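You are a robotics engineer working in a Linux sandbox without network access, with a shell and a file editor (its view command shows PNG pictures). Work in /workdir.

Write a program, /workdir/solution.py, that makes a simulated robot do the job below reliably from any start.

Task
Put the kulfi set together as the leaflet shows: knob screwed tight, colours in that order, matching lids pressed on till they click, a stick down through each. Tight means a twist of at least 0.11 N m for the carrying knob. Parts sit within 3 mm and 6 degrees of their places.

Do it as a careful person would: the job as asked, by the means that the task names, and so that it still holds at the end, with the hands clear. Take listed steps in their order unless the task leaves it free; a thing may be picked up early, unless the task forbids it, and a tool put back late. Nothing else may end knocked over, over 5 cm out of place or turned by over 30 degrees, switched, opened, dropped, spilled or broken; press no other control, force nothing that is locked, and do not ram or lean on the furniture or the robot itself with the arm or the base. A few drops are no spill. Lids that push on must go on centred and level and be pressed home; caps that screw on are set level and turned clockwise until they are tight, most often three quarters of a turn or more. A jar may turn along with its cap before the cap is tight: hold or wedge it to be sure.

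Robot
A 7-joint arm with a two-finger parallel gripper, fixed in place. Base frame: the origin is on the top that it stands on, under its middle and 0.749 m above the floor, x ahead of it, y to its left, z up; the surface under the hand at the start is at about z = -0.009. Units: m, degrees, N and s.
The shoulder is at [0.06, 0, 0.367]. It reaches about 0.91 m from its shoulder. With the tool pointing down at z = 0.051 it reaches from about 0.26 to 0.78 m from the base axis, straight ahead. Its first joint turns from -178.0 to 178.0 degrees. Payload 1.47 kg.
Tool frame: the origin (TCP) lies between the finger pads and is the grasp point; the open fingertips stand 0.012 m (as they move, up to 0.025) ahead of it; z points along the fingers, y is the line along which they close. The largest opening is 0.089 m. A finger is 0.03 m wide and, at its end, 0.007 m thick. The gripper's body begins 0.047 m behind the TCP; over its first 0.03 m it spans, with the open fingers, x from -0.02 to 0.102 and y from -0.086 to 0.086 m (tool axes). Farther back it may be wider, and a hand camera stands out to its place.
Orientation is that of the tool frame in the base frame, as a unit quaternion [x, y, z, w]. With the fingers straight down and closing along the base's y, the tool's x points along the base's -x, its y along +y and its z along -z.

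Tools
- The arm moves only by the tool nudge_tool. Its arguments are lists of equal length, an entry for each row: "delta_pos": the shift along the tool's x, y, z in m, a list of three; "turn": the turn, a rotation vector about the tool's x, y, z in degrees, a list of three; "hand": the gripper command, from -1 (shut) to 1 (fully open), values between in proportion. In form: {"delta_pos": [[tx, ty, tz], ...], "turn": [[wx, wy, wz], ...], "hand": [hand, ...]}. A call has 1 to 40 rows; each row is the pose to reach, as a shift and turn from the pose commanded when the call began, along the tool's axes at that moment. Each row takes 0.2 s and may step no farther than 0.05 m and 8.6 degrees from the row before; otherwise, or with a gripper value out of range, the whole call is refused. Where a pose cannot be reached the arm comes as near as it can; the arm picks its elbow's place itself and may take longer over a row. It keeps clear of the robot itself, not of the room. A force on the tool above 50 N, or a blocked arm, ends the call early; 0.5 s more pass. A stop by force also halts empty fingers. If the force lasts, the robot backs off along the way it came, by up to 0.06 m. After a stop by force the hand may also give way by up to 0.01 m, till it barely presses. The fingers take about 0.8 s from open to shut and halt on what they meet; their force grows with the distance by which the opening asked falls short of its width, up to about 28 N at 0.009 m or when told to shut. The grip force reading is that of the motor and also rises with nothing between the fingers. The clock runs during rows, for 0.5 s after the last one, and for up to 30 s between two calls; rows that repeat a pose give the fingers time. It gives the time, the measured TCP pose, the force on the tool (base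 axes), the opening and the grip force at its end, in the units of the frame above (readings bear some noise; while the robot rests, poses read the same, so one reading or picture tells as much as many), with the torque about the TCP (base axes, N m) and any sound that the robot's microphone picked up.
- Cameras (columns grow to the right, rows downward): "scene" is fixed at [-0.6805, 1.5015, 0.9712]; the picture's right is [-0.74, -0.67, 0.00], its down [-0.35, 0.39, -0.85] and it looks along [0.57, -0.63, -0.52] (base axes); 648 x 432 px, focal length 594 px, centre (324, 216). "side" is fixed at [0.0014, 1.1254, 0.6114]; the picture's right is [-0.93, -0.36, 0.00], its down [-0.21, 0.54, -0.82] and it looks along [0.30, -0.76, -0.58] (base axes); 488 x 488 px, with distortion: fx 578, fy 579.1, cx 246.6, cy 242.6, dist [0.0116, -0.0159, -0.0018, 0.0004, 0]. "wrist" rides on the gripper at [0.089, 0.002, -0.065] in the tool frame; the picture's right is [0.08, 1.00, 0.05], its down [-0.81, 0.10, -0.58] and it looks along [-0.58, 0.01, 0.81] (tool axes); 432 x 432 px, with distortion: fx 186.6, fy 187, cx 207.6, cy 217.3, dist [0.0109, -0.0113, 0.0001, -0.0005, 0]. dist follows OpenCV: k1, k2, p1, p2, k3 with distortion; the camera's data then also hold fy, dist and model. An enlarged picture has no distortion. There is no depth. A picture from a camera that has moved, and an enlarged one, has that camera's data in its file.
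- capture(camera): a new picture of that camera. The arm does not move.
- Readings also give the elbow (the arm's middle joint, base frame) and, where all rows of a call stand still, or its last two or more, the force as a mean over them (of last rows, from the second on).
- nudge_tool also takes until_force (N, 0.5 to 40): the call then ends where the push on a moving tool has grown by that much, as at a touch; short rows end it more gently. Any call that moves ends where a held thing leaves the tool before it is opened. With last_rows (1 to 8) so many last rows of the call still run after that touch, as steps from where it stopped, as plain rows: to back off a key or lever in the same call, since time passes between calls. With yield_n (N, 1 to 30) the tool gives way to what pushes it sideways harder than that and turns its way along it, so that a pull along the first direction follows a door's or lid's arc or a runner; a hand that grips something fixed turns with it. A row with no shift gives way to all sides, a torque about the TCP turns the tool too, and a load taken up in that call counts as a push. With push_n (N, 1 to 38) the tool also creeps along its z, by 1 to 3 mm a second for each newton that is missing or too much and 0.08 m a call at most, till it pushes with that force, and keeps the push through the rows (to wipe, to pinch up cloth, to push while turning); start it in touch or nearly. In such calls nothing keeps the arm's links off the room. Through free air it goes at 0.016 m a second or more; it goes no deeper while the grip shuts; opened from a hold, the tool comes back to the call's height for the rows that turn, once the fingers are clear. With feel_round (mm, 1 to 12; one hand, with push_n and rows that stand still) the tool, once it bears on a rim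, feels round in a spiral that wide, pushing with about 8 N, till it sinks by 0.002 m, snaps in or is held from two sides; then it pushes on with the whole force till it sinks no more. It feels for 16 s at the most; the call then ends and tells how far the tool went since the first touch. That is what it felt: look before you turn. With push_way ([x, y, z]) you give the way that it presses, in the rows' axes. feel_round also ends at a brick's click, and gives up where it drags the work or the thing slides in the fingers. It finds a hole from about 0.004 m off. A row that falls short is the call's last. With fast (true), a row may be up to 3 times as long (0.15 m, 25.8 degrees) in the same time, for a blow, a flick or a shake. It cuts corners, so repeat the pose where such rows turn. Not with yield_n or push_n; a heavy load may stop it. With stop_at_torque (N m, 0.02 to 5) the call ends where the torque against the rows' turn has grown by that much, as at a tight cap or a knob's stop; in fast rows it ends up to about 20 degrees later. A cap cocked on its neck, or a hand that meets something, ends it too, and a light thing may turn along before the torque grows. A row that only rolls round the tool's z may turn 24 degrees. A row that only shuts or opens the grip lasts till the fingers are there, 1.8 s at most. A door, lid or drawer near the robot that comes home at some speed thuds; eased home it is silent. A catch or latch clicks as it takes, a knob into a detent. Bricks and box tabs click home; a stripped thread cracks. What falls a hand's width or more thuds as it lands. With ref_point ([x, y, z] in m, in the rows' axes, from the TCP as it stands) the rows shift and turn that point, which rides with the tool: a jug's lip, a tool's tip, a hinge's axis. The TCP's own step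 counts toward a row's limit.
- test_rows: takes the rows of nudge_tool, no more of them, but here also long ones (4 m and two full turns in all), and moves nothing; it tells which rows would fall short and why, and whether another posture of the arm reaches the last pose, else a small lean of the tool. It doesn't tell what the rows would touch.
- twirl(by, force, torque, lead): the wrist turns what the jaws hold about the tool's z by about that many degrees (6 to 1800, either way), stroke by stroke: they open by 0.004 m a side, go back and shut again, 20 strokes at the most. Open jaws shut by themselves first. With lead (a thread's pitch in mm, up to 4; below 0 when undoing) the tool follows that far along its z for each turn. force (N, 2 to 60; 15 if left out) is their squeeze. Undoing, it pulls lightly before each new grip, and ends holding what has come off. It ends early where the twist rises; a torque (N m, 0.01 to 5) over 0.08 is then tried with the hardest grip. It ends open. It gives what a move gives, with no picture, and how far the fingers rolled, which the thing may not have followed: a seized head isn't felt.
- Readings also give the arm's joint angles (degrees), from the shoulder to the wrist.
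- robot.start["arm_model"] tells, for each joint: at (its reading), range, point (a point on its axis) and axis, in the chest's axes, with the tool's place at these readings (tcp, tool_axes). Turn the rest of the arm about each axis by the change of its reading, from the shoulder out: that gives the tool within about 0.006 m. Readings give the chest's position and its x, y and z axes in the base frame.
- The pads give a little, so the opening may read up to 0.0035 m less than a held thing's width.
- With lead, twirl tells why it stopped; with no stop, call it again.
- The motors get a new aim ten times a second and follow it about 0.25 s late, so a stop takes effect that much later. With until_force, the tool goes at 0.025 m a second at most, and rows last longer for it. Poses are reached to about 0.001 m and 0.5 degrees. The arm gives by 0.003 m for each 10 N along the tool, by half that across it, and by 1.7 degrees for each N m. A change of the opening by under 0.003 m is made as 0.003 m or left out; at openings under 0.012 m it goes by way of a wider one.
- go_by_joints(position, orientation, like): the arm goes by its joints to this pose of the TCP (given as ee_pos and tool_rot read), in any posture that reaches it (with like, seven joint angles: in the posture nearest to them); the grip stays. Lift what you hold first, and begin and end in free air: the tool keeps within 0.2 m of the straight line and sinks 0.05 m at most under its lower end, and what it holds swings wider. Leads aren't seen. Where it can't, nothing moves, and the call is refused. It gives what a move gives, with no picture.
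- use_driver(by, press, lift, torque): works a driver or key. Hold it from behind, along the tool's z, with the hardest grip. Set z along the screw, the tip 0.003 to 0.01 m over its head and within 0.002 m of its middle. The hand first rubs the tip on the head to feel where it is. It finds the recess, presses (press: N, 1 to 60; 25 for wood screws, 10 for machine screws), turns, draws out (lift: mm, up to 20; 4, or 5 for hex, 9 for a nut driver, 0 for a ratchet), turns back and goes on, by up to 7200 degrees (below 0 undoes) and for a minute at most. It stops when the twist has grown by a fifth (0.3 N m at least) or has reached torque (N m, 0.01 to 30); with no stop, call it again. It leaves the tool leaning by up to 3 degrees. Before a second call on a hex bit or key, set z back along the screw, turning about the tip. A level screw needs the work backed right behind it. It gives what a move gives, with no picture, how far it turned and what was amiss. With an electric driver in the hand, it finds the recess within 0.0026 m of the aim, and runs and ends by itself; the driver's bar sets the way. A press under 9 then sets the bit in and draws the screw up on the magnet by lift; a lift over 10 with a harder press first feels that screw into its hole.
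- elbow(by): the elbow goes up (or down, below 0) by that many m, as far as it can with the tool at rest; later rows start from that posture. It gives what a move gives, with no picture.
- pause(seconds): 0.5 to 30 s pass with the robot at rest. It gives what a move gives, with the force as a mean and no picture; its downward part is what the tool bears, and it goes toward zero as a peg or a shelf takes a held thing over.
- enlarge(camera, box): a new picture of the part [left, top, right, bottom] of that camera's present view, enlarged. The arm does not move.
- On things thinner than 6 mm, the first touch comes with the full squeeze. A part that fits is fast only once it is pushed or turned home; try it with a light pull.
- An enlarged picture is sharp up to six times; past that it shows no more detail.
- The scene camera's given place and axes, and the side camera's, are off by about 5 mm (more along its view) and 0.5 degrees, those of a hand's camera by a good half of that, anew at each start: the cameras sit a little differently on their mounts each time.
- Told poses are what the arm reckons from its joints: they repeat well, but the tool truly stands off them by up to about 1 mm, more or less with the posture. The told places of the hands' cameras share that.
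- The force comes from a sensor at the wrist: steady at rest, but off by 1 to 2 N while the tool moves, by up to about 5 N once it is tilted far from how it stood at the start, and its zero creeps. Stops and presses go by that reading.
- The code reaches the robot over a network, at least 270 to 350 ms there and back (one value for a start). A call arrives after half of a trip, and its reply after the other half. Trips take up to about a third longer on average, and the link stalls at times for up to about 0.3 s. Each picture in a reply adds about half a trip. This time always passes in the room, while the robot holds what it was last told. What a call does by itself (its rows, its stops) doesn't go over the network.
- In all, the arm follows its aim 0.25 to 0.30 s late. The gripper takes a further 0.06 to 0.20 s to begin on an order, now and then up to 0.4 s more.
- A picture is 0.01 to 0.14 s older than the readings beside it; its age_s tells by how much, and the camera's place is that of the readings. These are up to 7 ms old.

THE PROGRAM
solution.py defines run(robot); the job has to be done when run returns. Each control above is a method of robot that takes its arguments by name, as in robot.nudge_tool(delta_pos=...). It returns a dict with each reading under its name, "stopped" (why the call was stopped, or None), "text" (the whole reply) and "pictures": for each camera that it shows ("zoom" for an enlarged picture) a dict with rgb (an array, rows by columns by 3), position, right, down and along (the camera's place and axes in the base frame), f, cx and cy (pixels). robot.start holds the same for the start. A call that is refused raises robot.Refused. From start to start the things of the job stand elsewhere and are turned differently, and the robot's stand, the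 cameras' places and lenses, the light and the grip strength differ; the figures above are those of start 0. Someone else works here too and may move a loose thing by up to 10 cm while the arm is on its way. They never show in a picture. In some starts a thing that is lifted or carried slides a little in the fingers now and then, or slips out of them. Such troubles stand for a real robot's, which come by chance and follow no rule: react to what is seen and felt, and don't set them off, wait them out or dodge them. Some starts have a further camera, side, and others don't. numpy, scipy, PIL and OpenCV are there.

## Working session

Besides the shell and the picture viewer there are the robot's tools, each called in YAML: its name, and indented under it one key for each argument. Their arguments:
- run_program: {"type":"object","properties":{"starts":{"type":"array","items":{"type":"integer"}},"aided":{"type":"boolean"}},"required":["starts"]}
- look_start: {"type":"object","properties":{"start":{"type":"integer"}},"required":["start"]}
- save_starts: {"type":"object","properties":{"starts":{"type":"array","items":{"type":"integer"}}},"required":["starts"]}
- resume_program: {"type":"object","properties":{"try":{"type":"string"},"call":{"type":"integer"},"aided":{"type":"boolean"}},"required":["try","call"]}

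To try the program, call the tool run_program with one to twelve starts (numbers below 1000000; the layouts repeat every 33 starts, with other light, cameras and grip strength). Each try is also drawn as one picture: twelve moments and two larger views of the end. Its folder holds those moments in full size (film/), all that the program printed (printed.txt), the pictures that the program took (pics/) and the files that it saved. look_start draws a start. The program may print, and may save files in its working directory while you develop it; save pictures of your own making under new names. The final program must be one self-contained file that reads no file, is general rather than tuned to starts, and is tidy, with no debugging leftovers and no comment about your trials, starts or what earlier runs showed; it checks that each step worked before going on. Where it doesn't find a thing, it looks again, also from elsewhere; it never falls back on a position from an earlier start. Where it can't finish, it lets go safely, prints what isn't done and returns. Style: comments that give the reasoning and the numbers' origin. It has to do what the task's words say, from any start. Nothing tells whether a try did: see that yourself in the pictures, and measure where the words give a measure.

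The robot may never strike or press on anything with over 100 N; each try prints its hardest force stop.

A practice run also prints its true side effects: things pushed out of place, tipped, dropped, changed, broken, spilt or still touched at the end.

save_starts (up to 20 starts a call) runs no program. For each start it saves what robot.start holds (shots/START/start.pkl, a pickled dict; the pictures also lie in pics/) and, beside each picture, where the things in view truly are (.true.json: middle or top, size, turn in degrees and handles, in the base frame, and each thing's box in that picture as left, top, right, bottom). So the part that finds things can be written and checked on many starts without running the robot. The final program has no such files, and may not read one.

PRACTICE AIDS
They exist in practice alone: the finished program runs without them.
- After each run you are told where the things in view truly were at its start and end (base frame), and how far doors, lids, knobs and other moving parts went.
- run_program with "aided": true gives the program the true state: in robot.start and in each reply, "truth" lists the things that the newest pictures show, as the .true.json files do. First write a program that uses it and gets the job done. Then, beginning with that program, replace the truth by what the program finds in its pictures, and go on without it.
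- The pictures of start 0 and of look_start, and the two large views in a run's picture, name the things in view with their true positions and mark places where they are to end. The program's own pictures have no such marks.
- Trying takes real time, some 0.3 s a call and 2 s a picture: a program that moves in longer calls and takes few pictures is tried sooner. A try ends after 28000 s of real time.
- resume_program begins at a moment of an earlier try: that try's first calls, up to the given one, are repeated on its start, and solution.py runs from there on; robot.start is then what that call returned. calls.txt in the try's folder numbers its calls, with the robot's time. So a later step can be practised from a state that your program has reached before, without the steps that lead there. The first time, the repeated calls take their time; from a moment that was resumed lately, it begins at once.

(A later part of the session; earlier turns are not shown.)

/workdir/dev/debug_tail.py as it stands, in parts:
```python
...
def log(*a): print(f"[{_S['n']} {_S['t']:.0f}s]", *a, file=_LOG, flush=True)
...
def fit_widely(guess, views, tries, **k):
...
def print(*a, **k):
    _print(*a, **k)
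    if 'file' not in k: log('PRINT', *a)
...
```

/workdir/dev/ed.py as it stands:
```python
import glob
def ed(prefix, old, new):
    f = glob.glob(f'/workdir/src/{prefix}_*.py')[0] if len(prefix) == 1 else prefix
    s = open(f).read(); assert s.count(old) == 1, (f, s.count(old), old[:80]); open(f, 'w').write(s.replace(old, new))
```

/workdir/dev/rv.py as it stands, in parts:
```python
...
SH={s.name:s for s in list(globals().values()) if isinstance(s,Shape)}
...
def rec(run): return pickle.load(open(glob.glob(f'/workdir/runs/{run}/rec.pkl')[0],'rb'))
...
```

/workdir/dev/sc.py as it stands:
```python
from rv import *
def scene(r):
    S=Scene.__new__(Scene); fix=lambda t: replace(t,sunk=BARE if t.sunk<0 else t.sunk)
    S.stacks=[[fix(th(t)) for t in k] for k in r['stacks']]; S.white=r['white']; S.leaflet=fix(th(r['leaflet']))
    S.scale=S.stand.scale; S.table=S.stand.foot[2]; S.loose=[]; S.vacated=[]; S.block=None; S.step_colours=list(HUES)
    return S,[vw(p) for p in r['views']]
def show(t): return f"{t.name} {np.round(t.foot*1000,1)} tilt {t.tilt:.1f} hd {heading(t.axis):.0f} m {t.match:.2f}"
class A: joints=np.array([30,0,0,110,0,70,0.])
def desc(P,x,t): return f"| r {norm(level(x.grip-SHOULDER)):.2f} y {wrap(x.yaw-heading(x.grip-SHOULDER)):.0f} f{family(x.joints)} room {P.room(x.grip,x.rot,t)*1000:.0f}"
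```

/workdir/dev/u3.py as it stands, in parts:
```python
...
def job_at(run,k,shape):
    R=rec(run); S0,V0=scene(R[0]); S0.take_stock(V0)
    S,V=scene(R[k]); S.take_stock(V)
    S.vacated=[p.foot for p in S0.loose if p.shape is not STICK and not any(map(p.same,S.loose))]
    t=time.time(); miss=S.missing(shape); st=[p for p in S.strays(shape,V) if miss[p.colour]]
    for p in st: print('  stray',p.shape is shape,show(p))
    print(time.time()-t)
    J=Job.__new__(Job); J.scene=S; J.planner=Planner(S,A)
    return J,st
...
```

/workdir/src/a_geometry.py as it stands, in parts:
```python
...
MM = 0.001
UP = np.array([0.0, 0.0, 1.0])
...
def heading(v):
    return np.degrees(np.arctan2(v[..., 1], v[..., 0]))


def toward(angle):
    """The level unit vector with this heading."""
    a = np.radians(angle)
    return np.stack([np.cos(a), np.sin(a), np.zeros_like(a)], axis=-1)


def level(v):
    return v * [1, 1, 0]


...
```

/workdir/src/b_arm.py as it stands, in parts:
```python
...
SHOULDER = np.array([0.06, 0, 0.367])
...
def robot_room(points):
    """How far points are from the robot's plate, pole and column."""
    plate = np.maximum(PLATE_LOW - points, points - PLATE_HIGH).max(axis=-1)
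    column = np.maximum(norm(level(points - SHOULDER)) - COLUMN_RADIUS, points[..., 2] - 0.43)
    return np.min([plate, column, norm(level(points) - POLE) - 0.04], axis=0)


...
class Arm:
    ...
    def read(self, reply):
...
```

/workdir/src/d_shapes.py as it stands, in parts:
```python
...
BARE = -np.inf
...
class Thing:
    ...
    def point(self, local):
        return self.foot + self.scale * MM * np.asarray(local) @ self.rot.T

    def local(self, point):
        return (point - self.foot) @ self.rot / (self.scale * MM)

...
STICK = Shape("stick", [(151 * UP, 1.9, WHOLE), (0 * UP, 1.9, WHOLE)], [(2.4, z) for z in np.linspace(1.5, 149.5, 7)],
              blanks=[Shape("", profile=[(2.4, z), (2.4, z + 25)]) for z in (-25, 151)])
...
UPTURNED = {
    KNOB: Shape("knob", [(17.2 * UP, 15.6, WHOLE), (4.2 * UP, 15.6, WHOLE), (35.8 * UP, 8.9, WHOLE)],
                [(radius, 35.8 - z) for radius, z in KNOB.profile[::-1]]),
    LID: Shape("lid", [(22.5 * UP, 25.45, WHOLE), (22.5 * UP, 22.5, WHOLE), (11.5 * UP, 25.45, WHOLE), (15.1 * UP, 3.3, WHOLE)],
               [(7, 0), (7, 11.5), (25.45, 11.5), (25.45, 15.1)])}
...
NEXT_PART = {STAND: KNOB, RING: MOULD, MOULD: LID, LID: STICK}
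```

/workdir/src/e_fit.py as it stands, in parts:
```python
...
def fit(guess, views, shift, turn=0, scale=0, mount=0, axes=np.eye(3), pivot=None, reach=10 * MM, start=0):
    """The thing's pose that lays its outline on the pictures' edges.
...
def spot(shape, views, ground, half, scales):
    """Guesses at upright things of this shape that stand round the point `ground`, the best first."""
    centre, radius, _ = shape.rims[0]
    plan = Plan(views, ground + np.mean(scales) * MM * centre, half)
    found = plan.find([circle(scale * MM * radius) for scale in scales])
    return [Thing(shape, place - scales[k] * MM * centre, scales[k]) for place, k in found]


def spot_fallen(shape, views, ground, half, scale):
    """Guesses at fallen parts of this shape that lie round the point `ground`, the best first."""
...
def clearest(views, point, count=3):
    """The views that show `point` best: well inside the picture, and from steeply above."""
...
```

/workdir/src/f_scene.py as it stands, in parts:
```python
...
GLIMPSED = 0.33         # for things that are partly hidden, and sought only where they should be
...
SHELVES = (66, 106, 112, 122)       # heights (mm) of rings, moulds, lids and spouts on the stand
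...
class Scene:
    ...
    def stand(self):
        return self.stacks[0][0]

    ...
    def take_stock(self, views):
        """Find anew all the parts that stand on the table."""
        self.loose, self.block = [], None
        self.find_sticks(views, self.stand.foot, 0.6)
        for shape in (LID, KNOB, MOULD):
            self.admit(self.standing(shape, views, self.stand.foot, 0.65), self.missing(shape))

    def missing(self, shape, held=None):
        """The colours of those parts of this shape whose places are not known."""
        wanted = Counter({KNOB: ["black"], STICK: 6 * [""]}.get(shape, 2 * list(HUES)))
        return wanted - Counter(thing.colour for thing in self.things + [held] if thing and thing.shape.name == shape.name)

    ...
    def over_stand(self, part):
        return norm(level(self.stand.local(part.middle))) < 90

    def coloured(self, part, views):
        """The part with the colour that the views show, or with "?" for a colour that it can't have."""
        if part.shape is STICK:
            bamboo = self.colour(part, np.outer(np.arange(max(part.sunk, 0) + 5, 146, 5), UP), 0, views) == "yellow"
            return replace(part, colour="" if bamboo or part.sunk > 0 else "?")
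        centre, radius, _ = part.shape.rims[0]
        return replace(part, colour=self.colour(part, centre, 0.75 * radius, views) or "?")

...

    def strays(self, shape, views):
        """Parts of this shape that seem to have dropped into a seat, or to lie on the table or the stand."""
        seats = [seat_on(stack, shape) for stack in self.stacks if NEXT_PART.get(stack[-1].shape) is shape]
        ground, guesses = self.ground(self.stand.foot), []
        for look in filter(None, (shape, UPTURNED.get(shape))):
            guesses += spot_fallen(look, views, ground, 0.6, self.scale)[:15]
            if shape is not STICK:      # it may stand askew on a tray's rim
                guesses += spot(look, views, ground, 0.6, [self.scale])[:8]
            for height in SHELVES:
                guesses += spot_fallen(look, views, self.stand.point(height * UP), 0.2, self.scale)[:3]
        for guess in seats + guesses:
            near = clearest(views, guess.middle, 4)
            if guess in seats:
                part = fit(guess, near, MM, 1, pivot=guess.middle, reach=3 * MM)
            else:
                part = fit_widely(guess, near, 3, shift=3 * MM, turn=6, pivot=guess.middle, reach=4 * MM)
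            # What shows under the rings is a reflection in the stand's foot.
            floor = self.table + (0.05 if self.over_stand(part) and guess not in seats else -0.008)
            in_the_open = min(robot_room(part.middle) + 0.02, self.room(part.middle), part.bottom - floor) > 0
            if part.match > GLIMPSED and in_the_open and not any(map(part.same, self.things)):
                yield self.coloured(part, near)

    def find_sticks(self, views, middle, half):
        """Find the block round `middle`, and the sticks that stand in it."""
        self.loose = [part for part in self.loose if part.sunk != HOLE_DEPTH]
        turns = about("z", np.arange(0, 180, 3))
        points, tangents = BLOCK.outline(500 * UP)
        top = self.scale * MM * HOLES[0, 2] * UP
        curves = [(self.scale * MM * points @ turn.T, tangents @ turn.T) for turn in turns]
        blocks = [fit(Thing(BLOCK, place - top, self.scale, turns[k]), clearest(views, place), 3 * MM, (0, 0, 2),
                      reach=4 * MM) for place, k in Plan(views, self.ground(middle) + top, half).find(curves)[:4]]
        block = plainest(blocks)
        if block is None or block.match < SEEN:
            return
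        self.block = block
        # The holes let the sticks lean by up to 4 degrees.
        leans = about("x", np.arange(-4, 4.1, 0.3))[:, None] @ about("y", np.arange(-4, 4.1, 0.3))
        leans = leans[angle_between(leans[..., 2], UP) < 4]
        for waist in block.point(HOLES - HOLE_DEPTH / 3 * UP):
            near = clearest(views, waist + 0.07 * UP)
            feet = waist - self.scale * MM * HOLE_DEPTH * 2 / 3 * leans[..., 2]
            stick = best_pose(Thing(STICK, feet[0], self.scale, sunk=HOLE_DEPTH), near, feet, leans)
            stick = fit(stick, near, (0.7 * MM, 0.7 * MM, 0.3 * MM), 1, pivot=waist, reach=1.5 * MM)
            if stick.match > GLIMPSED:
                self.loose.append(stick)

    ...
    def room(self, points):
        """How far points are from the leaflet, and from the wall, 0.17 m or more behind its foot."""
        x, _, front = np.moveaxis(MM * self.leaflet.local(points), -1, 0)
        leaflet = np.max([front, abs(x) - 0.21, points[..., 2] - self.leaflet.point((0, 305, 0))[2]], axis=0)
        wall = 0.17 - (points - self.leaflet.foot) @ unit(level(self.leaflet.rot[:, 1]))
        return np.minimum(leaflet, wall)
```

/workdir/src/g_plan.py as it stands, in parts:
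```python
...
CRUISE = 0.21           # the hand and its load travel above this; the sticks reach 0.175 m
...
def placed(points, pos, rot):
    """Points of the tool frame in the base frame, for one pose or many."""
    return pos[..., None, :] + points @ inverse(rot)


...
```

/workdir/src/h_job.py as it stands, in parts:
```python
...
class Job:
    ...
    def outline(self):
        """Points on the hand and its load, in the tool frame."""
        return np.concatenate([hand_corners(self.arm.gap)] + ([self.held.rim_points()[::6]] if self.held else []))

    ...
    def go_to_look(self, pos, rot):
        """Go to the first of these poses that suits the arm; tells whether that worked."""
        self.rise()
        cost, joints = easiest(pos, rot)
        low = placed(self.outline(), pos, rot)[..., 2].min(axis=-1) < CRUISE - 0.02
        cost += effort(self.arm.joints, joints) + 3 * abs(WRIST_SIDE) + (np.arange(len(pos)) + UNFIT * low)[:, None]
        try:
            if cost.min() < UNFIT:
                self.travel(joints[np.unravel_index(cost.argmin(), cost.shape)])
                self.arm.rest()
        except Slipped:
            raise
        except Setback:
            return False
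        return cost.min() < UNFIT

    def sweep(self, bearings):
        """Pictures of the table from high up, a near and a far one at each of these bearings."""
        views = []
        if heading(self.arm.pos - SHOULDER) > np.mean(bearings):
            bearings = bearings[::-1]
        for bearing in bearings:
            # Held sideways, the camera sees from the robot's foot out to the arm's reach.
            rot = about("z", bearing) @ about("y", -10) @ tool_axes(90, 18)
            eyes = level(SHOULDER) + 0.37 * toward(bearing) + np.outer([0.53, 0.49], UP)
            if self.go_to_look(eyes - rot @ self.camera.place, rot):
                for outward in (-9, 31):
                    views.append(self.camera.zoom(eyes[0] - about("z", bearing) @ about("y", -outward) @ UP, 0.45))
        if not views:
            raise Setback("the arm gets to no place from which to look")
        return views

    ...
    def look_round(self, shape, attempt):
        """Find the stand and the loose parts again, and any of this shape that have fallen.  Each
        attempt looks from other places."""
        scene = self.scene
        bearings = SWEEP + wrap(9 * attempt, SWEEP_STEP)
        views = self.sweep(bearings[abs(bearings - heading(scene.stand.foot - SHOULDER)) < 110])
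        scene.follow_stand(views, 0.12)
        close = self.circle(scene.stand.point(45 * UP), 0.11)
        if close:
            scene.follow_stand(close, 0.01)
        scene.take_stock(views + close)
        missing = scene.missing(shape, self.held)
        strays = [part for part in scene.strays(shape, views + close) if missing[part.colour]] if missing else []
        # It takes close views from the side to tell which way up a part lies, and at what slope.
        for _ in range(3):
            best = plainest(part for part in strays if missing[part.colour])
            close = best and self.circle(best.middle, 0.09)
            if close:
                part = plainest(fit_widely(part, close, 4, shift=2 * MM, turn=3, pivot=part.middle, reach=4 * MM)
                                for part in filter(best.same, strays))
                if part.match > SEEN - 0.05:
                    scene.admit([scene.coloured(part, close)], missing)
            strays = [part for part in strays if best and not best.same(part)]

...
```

View /workdir/dev/m0.png

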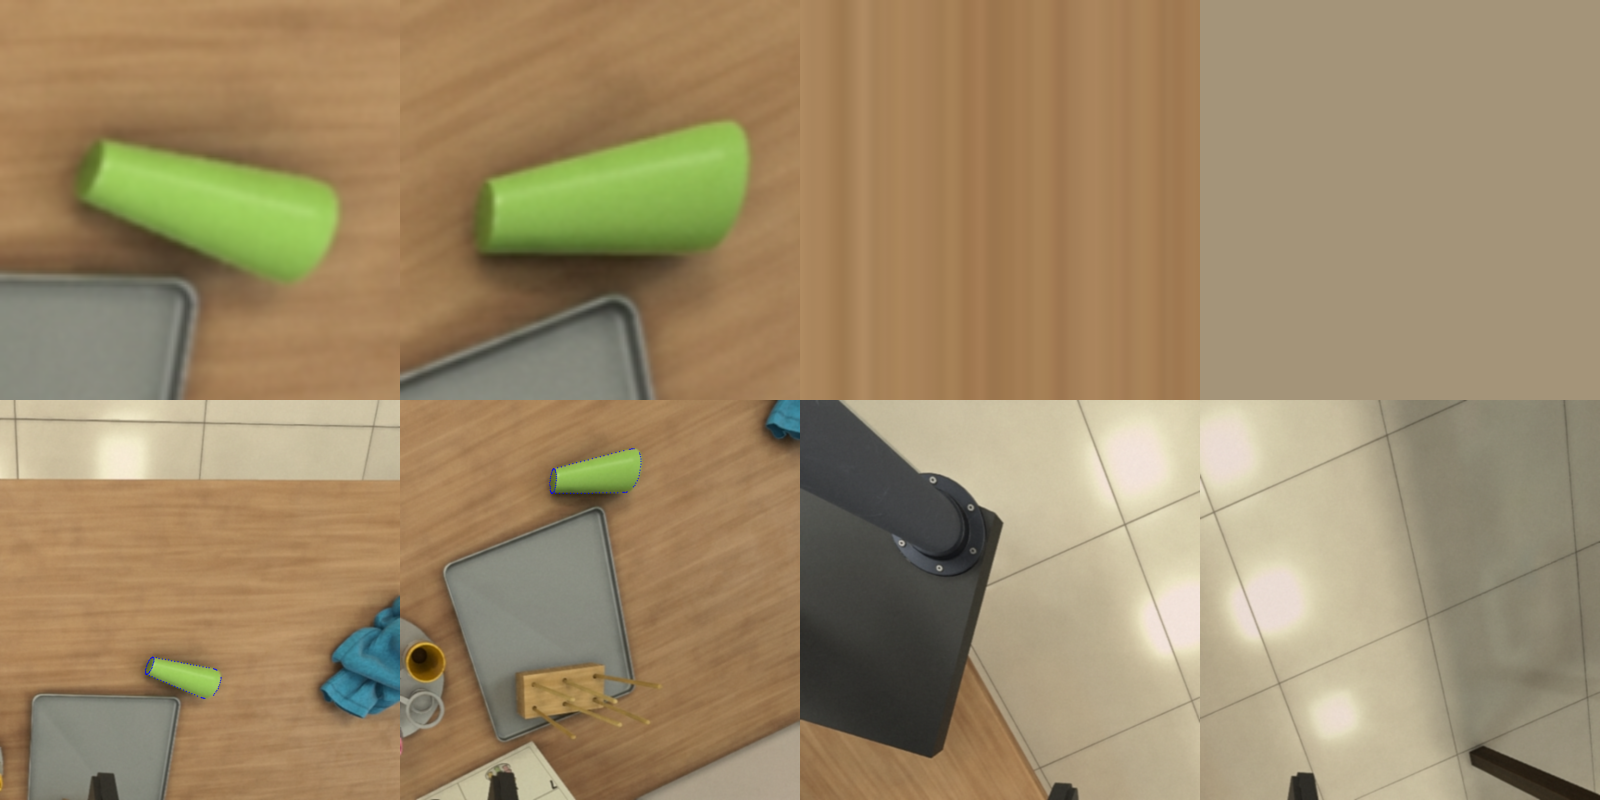

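```bash
cd /workdir/dev; python3 - <<'E'
from ed import ed
s=open('/workdir/src/f_scene.py').read()
a=s.index('    def strays('); b=s.index('    def find_sticks(')
s=s[:a]+'''    def strays(self, shape, views, wanted):
        """Parts of this shape and the wanted colours that seem to have dropped into a seat, or to
        lie on the table or the stand."""
        def likely(parts, slack):
            for part in parts:
                # What shows under the rings is a reflection in the stand's foot.
                floor = self.table + (0.05 if self.over_stand(part) and part.sunk == BARE else -0.008)
                in_the_open = min(robot_room(part.middle) + 0.02, self.room(part.middle), part.bottom - floor) > -slack
                if in_the_open and not any(map(part.same, self.things)):
                    part = self.coloured(part, clearest(views, part.middle))
                    if wanted[part.colour]:
                        yield part

        guesses = []
        for look in filter(None, (shape, UPTURNED.get(shape))):
            ground = self.ground(self.stand.foot)
            guesses += itertools.islice(likely(spot_fallen(look, views, ground, 0.7, self.scale), 0.005), 30)
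            if shape is not STICK:      # it may stand askew on a tray's rim
                guesses += itertools.islice(likely(spot(look, views, ground, 0.7, [self.scale]), 0.005), 4)
            for height in SHELVES:
                shelved = spot_fallen(look, views, self.stand.point(height * UP), 0.2, self.scale)
                guesses += itertools.islice(likely(filter(self.over_stand, shelved), 0.005), 2)
        parts = [fit_widely(guess, clearest(views, guess.middle, 4), 3, shift=3 * MM, turn=6, pivot=guess.middle,
                            reach=4 * MM) for guess in guesses]
        for seat in (seat_on(stack, shape) for stack in self.stacks if NEXT_PART.get(stack[-1].shape) is shape):
            parts.append(fit(seat, clearest(views, seat.middle, 4), MM, 1, pivot=seat.middle, reach=3 * MM))
        return list(likely((part for part in parts if part.match > GLIMPSED), 0))

'''+s[b:]
s=s.replace('''        centre, radius, _ = part.shape.rims[0]
''','''        centre, radius = (part.local(part.middle), 10) if part.lying else part.shape.rims[0][:2]
''')
open('/workdir/src/f_scene.py','w').write(s)
ed('h','''[part for part in scene.strays(shape, views + close) if missing[part.colour]] if missing else []''','''scene.strays(shape, views + close, missing) if missing else []''')
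ed('h','''        low = placed(self.outline(), pos, rot)[..., 2].min(axis=-1) < CRUISE - 0.02
''','''        points = placed(self.outline(), pos, rot)
        tight = (self.room(points) if self.scene else points[..., 2] - (CRUISE - 0.02)).min(axis=-1) < 0
''')
ed('h','UNFIT * low)','UNFIT * tight)')
ed('h','''    def sweep(self, bearings):
        """Pictures of the table from high up, a near and a far one at each of these bearings."""''','''    def sweep(self, bearings, radii=(0.37,)):
        """Pictures of the table from high up, a near and a far one from each of these places."""''')
ed('h','''        for bearing in bearings:
''','''        for bearing, radius in itertools.product(bearings, radii):
''')
ed('h','level(SHOULDER) + 0.37 * toward(bearing)','level(SHOULDER) + radius * toward(bearing)')
ed('h','''        views = self.sweep(bearings[abs(bearings - heading(scene.stand.foot - SHOULDER)) < 110])
''','''        bearings = bearings[abs(bearings - heading(scene.stand.foot - SHOULDER)) < 110]
        views = self.sweep(bearings) if attempt < 3 else self.sweep(bearings, (0.33, 0.55))
''')
ed('/workdir/dev/u3.py',"[p for p in S.strays(shape,V) if miss[p.colour]]","S.strays(shape,V,miss)")
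E
cat > u8.py <<'E'
from sc import *
import re
cases=[]
for f in sorted(glob.glob('/workdir/runs/03[0-3]*/log.txt')):
    run=f.split('/')[-2]; shape=None; armed=False
    for l in open(f):
        if 'persist>' in l: shape=l.split(' r ')[0].split()[-1]
        if 'SETBACK Slipped' in l: armed=True
        m=re.search(r'take_stock #(\d+)',l)
        if m and armed: cases.append((run,int(m.group(1)),shape)); armed=False
for run,k,name in cases[int(sys.argv[1])::2]:
    S,V=scene(rec(run)[k]); S.take_stock(V); t=time.time(); miss=S.missing(SH[name])
    st=sorted(S.strays(SH[name],V,miss),key=lambda p:-p.match) if miss else []
    u=[]
    for p in st:
        if not any(map(p.same,u)): u.append(p)
    print(run[:3],run[9:],k,name,'' if miss else 'stands',' | '.join(f"{'~'*(p.shape is not SH[name])}{np.round(p.middle*1000).astype(int)} t{p.tilt:.0f} {p.match:.2f}" for p in u[:2]),len(u),flush=True)
E
(OMP_NUM_THREADS=1 python3 u8.py 0 > f3a.txt 2>&1 &) ; OMP_NUM_THREADS=1 python3 u8.py 1 > f3b.txt 2>&1; while pgrep -f "u8.py 0" | grep -qv $$ && [ $((i+=1)) -lt 30 ]; do sleep 5; done; cat f3a.txt f3b.txt | sort | tr -s ' '
```

```text
Still running in the background as job /tmp/bash_jobs.1000/66c6dc0783f6 (pid 8785).
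```

```bash
cat /tmp/bash_jobs.1000/66c6dc0783f6/std{out,err}
```

```text
030 34 11 mould [396 236 13] t84 0.80 | [ 406 -166 19] t77 0.41 4
030 34 48 lid [349 150 105] t0 0.86 | ~[234 85 73] t29 0.50 3
030 34 80 stick stands 0
030 35 29 mould [379 401 24] t80 0.50 | [385 359 21] t89 0.45 3
030 35 53 lid [300 209 111] t0 0.83 | ~[358 98 79] t23 0.51 3
030 35 86 stick stands 0
030 37 111 stick [514 171 21] t86 0.64 | [706 263 15] t93 0.44 5
030 37 14 knob ~[452 -58 19] t3 0.60 | ~[-140 -378 19] t16 0.37 3
030 37 19 mould [533 426 80] t1 0.56 1
030 37 67 lid [455 132 123] t0 0.83 | ~[408 2 92] t30 0.49 3
030 38 3 knob [445 49 131] t0 0.78 | ~[-224 -369 21] t26 0.42 7
030 38 66 lid stands 0
030 38 9 mould stands 0
030 38 98 stick [465 -9 84] t1 0.74 | [607 -75 16] t89 0.39 8
030 39 3 knob stands 0
030 39 38 mould [229 119 75] t0 0.92 1
030 39 66 lid stands 0
030 39 98 stick [241 232 83] t1 0.67 | [445 420 10] t79 0.44 6
030 42 3 knob [309 134 133] t1 0.76 | [ -28 -558 22] t21 0.37 4
030 42 46 lid [370 160 107] t1 0.84 | ~[246 108 69] t27 0.51 2
030 42 82 stick [131 376 -5] t86 0.54 | [476 30 0] t93 0.49 19
030 42 9 mould [ 40 -457 17] t75 0.65 | [ 15 -458 18] t76 0.64 12
030 43 100 stick [202 210 84] t0 0.67 | [346 318 -1] t93 0.35 3
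030 43 24 mould [ 73 577 67] t1 0.57 1
030 43 3 knob ~[383 40 13] t0 0.65 | [ 103 -371 20] t12 0.35 2
030 43 51 lid stands 0
030 44 41 mould [182 609 26] t91 0.77 | [147 633 25] t87 0.52 2
030 44 61 lid stands 0
030 44 87 stick [246 445 9] t94 0.85 | [422 600 11] t90 0.43 9
031 219 65 lid ~[480 163 13] t5 0.77 | [ 372 -201 91] t3 0.51 3
031 220 102 stick stands 0
032 34 20 mould [ 400 -150 18] t75 0.36 | [-215 332 67] t19 0.34 2
032 34 27 lid stands 0
032 34 3 knob [249 -10 8] t67 0.49 1
032 35 27 lid ~[298 209 78] t24 0.50 | ~[358 98 83] t25 0.49 3
032 35 3 knob [276 -6 18] t70 0.59 | ~[305 211 74] t8 0.40 3
032 37 12 mould [449 205 22] t84 0.81 | [534 425 81] t0 0.61 6
032 37 28 lid ~[ 294 -119 22] t23 0.69 | ~[414 3 90] t28 0.58 6
032 37 41 lid stands 0
032 37 6 knob ~[ 418 -556 19] t8 0.35 | [-139 -304 28] t10 0.34 2
032 38 17 mould [476 165 19] t84 0.77 | [506 135 13] t89 0.48 2
032 38 27 mould [511 127 18] t84 0.74 1
032 38 3 knob [ 275 -181 17] t69 0.61 | ~[479 98 66] t8 0.40 2
032 38 39 lid [ 348 -100 21] t15 0.69 | [ 321 -122 14] t4 0.55 4
032 38 55 stick [554 48 2] t89 0.74 | [722 164 3] t91 0.43 10
032 39 21 mould stands 0
032 39 3 knob [456 62 8] t89 0.57 | [ 81 -387 24] t14 0.33 2
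032 39 30 mould stands 0
032 39 39 lid ~[208 3 14] t29 0.86 | ~[242 232 79] t28 0.54 4
032 42 3 knob ~[266 177 65] t13 0.39 | ~[311 68 63] t6 0.35 4
033 227 41 mould [636 390 14] t82 0.74 1
033 228 107 stick stands 0
033 233 104 stick stands 0
```

```bash
cd /workdir; ls; ls src backup; wc -l src/*; cat dev/mk.sh; ls runs | tail -20
```

```text
backup
dev
pics
runs
shots
solution.py
src
start0
backup:
src_020
src_023
src_029
src_031
src_033

src:
a_geometry.py
b_arm.py
c_camera.py
d_shapes.py
e_fit.py
f_scene.py
g_plan.py
h_job.py
  104 src/a_geometry.py
  260 src/b_arm.py
   89 src/c_camera.py
  189 src/d_shapes.py
  232 src/e_fit.py
  234 src/f_scene.py
  159 src/g_plan.py
  455 src/h_job.py
 1722 total
#!/bin/bash
cd /workdir
python3 - "$@" <<'P'
import glob,sys
s='\n\n'.join(open(f).read() for f in sorted(glob.glob('src/*.py')))
for f in sys.argv[1:]: s+=open(f'dev/{f}_tail.py').read()
compile(s,'solution.py','exec'); open('solution.py','w').write(s); print(len(s.splitlines()),'lines')
P
031_start221
031_start222
032_start34
032_start35
032_start37
032_start38
032_start39
032_start42
033_start213
033_start223
033_start224
033_start225
033_start226
033_start227
033_start228
033_start229
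033_start230
033_start233
033_start235
033_start236
```

```bash
cd /workdir; cat src/f_*.py
```

```text
# ---------------------------------------------------------------------------------------- scene

# The outline of a thing in plain view is borne out to 0.65 or more, a wrong guess to 0.45 at most.
PLAIN = 0.65
SEEN = 0.52
GLIMPSED = 0.33         # for things that are partly hidden, and sought only where they should be
MOUNT_SPREAD = np.array([0.003] * 3 + [0.3] * 3)        # as stated for the hand's camera
SCALES = np.arange(0.85, 1.16, 0.015)       # the set's sizes, as they seem at a wrongly guessed height
TRAY_FLOOR = 0.004
SHELVES = (66, 106, 112, 122)       # heights (mm) of rings, moulds, lids and spouts on the stand


def sight_stand(view, ground):
    """The empty stand as one picture shows it near the point `ground`.  Its size and distance are
    right only in their ratio."""
    fits = [fit_widely(best_pose(guess, [view], guess.foot, about("z", np.arange(0, 60, 2))), [view], 4,
                       shift=4 * MM, turn=(0, 0, 3), scale=0.02) for guess in spot(STAND, [view], ground, 0.14, SCALES)[:2]]
    return plainest(fits + [Thing(STAND, ground)])


def find_stand(views):
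    """About where the empty stand is on the table."""
    for guess in spot(STAND, views, np.array([0.2, 0, 0]), 0.6, SCALES)[:3]:
        stand = plainest(sight_stand(view, guess.foot) for view in clearest(views, guess.foot))
        if stand.match > GLIMPSED:
            return stand
    raise Setback("the stand is not in sight")


def calibrate(stand, views):
    """The stand's pose and size, and the camera's mount error, from views taken all round it."""
    sightings = {view: sight_stand(view, stand.foot) for view in views}
    views = [view for view in views if sightings[view].match > SEEN]
    if len(views) < 4:
        raise Setback("the stand could not be viewed from all round")
    # In each view, foot = eye + the camera's shift + scale * ray.  That gives a start for the fit.
    rays = [(sightings[view].foot - view.eye)[:, None] / sightings[view].scale for view in views]
    system = np.block([[np.eye(3), -view.axes, -ray] for view, ray in zip(views, rays)] + [[0.2 * np.eye(3, 7, 3)]])
    solved = np.linalg.lstsq(system, np.ravel([view.eye for view in views] + [np.zeros(3)]), rcond=None)[0]
    start = np.concatenate([np.zeros(7), solved[3:6] / MOUNT_SPREAD[:3], np.zeros(3)])
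    stand = replace(sightings[views[0]], foot=solved[:3], scale=solved[6])
    stand = fit(stand, views, 5 * MM, (0, 0, 3), 0.03, MOUNT_SPREAD, reach=6 * MM, start=start)
    if min(match(stand, [view]) for view in views) < SEEN:
        raise Setback("the views of the stand disagree")
    return stand, views[0].mount_error


def find_leaflet(views, stand):
    """The leaflet faces the stand.  Its rows give its heading and distance, its columns the rest."""
    views = sorted(views, key=lambda view: norm(view.eye - stand.foot))[:12]
    away = heading(stand.foot - SHOULDER) + np.arange(-110, 110, 1.5)
    rows = Thing(Shape("rows", lines=[((-100, y, 0), (100, y, 0)) for y in LEAFLET_ROWS]), stand.foot)
    rows = best_pose(rows, views, stand.foot + np.arange(0.06, 0.32, 0.003)[:, None, None] * toward(away),
                     about("z", away - 90) @ LEAFLET_SLOPE, thinning=6)
    leaflet = best_pose(replace(rows, shape=LEAFLET), views,
                        rows.foot + np.arange(-0.2, 0.2, 0.002)[:, None] * rows.rot[:, 0], rows.rot)
    leaflet = fit(leaflet, views, 3 * MM, 1, reach=4 * MM)
    if leaflet.match < SEEN:
        raise Setback("the leaflet is not in sight")
    return leaflet


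class Scene:
    """What is known of the things on the table."""

    def __init__(self, stand, views):
        self.scale, self.table = stand.scale, stand.foot[2]
        self.leaflet = find_leaflet(views, stand)
        self.white = tint(self.leaflet, BLANK_PAPER, 5, views)
        self.step_colours = [self.colour(self.leaflet, spots, 3, views) for spots in STEP_MOULDS]
        ring_colours = [self.colour(self.leaflet, disc, 6, views) for disc in FROM_ABOVE]
        if sorted(self.step_colours) != sorted(HUES) or sorted(ring_colours) != sorted(2 * self.step_colours):
            raise Setback("the leaflet's colours could not be read")

        # The rings are alike; they are counted from the reader's right, as in the view from above.
        right = heading(self.leaflet.rot[:, 0])
        stand = replace(stand, rot=about("z", right + wrap(heading(stand.rot[:, 0]) - right, 60)), colour="black")
        rings = [Thing(RING, stand.point(ring), self.scale, colour=colour) for ring, colour in zip(RINGS, ring_colours)]
        self.stacks = [[base] for base in [stand] + rings]
        self.block = None
        self.loose = []
        self.vacated = []       # places on the table from which parts have been taken

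    @property
    def stand(self):
        return self.stacks[0][0]

    @property
    def things(self):
        return sum(self.stacks, self.loose)

    def colour(self, thing, spots, radius, views):
        return colour_name(tint(thing, spots, radius, views) / self.white)

    def ground(self, point):
        return level(point) + (self.table + TRAY_FLOOR) * UP

    def take_stock(self, views):
        """Find anew all the parts that stand on the table."""
        self.loose, self.block = [], None
        self.find_sticks(views, self.stand.foot, 0.6)
        for shape in (LID, KNOB, MOULD):
            self.admit(self.standing(shape, views, self.stand.foot, 0.65), self.missing(shape))

    def missing(self, shape, held=None):
        """The colours of those parts of this shape whose places are not known."""
        wanted = Counter({KNOB: ["black"], STICK: 6 * [""]}.get(shape, 2 * list(HUES)))
        return wanted - Counter(thing.colour for thing in self.things + [held] if thing and thing.shape.name == shape.name)

    def admit(self, parts, wanted):
        """Add the clearest of these parts to those known, as many of each colour as are wanted."""
        for part in sorted(parts, key=lambda part: -part.match):
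            if wanted[part.colour] > 0 and not any(map(part.same, self.things)):
                wanted[part.colour] -= 1
                self.loose.append(part)

    def forget(self, part):
        self.loose = [other for other in self.loose if not part.same(other)]

    def over_stand(self, part):
        return norm(level(self.stand.local(part.middle))) < 90

    def coloured(self, part, views):
        """The part with the colour that the views show, or with "?" for a colour that it can't have."""
        if part.shape is STICK:
            bamboo = self.colour(part, np.outer(np.arange(max(part.sunk, 0) + 5, 146, 5), UP), 0, views) == "yellow"
            return replace(part, colour="" if bamboo or part.sunk > 0 else "?")
        centre, radius = (part.local(part.middle), 10) if part.lying else part.shape.rims[0][:2]
        return replace(part, colour=self.colour(part, centre, 0.75 * radius, views) or "?")

    def standing(self, shape, views, middle, half):
        """The parts of this shape that plainly stand on the table round `middle`."""
        for guess in spot(shape, views, self.ground(middle), half, [self.scale])[:20]:
            near = clearest(views, guess.head)
            part = fit(guess, near, 3 * MM, reach=4 * MM)
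            on_table = abs(part.foot[2] - self.table) < 0.012 and robot_room(part.foot) > -0.02
            if part.match > PLAIN and on_table and not self.over_stand(part):
                yield self.coloured(part, near)

    def strays(self, shape, views, wanted):
        """Parts of this shape and the wanted colours that seem to have dropped into a seat, or to
        lie on the table or the stand."""
        def likely(parts, slack):
            for part in parts:
                # What shows under the rings is a reflection in the stand's foot.
                floor = self.table + (0.05 if self.over_stand(part) and part.sunk == BARE else -0.008)
                in_the_open = min(robot_room(part.middle) + 0.02, self.room(part.middle), part.bottom - floor) > -slack
                if in_the_open and not any(map(part.same, self.things)):
                    part = self.coloured(part, clearest(views, part.middle))
                    if wanted[part.colour]:
                        yield part

        guesses = []
        for look in filter(None, (shape, UPTURNED.get(shape))):
            ground = self.ground(self.stand.foot)
            guesses += itertools.islice(likely(spot_fallen(look, views, ground, 0.7, self.scale), 0.005), 30)
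            if shape is not STICK:      # it may stand askew on a tray's rim
                guesses += itertools.islice(likely(spot(look, views, ground, 0.7, [self.scale]), 0.005), 4)
            for height in SHELVES:
                shelved = spot_fallen(look, views, self.stand.point(height * UP), 0.2, self.scale)
                guesses += itertools.islice(likely(filter(self.over_stand, shelved), 0.005), 2)
        parts = [fit_widely(guess, clearest(views, guess.middle, 4), 3, shift=3 * MM, turn=6, pivot=guess.middle,
                            reach=4 * MM) for guess in guesses]
        for seat in (seat_on(stack, shape) for stack in self.stacks if NEXT_PART.get(stack[-1].shape) is shape):
            parts.append(fit(seat, clearest(views, seat.middle, 4), MM, 1, pivot=seat.middle, reach=3 * MM))
        return list(likely((part for part in parts if part.match > GLIMPSED), 0))

    def find_sticks(self, views, middle, half):
        """Find the block round `middle`, and the sticks that stand in it."""
        self.loose = [part for part in self.loose if part.sunk != HOLE_DEPTH]
        turns = about("z", np.arange(0, 180, 3))
        points, tangents = BLOCK.outline(500 * UP)
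        top = self.scale * MM * HOLES[0, 2] * UP
        curves = [(self.scale * MM * points @ turn.T, tangents @ turn.T) for turn in turns]
        blocks = [fit(Thing(BLOCK, place - top, self.scale, turns[k]), clearest(views, place), 3 * MM, (0, 0, 2),
                      reach=4 * MM) for place, k in Plan(views, self.ground(middle) + top, half).find(curves)[:4]]
        block = plainest(blocks)
        if block is None or block.match < SEEN:
            return
        self.block = block
        # The holes let the sticks lean by up to 4 degrees.
        leans = about("x", np.arange(-4, 4.1, 0.3))[:, None] @ about("y", np.arange(-4, 4.1, 0.3))
        leans = leans[angle_between(leans[..., 2], UP) < 4]
        for waist in block.point(HOLES - HOLE_DEPTH / 3 * UP):
            near = clearest(views, waist + 0.07 * UP)
            feet = waist - self.scale * MM * HOLE_DEPTH * 2 / 3 * leans[..., 2]
            stick = best_pose(Thing(STICK, feet[0], self.scale, sunk=HOLE_DEPTH), near, feet, leans)
            stick = fit(stick, near, (0.7 * MM, 0.7 * MM, 0.3 * MM), 1, pivot=waist, reach=1.5 * MM)
            if stick.match > GLIMPSED:
                self.loose.append(stick)

    def follow_stand(self, views, half):
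        """Find the stand again, with all that is on it: somebody may have moved it by `half`."""
        stand, mark = self.stand, self.stacks[0][-1]
        tops = [[part for part in stack if part.shape is not STICK][-1] for stack in self.stacks]
        rims = [(stand.local(top.point(centre)), radius, part)
                for top in tops for centre, radius, part in top.shape.rims[:3] if centre[2] > top.sunk]
        whole = replace(stand, shape=Shape("set", rims))
        found = []
        for guess in [mark] + spot(mark.shape, views, mark.foot, half + 0.1, [self.scale])[:5]:
            near = clearest(views, guess.head, 5)
            foot = stand.foot + level(guess.foot - mark.foot)
            guess = best_pose(replace(whole, foot=foot), near, foot, about("z", np.arange(-30, 30)) @ stand.rot)
            found.append(fit(guess, near, (3 * MM, 3 * MM, 0), (0, 0, 2), reach=4 * MM))
        whole = plainest(found)
        if whole.match < GLIMPSED:
            raise Unseen("the stand is not in sight")
        for stack in self.stacks:
            stack[:] = [part.moved(whole.foot - stand.foot, whole.rot @ stand.rot.T, stand.foot) for part in stack]

    def free_poses(self, part, tilt):
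        """Poses with this tilt for laying a part down.  The table is known to be free only where it
        lies now and where other parts have been taken from."""
        others = level(self.obstacles(part))
        spots = self.vacated + [part.middle] * (not self.over_stand(part))
        roomy = sorted(spots, key=lambda place: -min(norm(others - level(place)).min(), robot_room(place)))[:4]
        laid = replace(part, rot=about("y", tilt), sunk=BARE)
        laid = laid.moved(-level(laid.middle) - laid.bottom * UP)
        poses = [laid.moved(self.ground(place), turn) for place in roomy for turn in about("z", np.arange(0, 360, 45 if tilt else 360))]
        return [pose for pose in poses if norm(level(pose.rim_points()[::6, None]) - others).min() > 0.015]

    def obstacles(self, but):
        """Points on the edges of whatever else stands on the table."""
        points = [thing.rim_points() for thing in self.things if not but.same(thing)]
        if self.block:
            points += [self.block.point(np.linspace(*ends, 20)) for ends in BLOCK.lines]
        return np.concatenate(points)

    def room(self, points):
        """How far points are from the leaflet, and from the wall, 0.17 m or more behind its foot."""
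        x, _, front = np.moveaxis(MM * self.leaflet.local(points), -1, 0)
        leaflet = np.max([front, abs(x) - 0.21, points[..., 2] - self.leaflet.point((0, 305, 0))[2]], axis=0)
        wall = 0.17 - (points - self.leaflet.foot) @ unit(level(self.leaflet.rot[:, 1]))
        return np.minimum(leaflet, wall)
```

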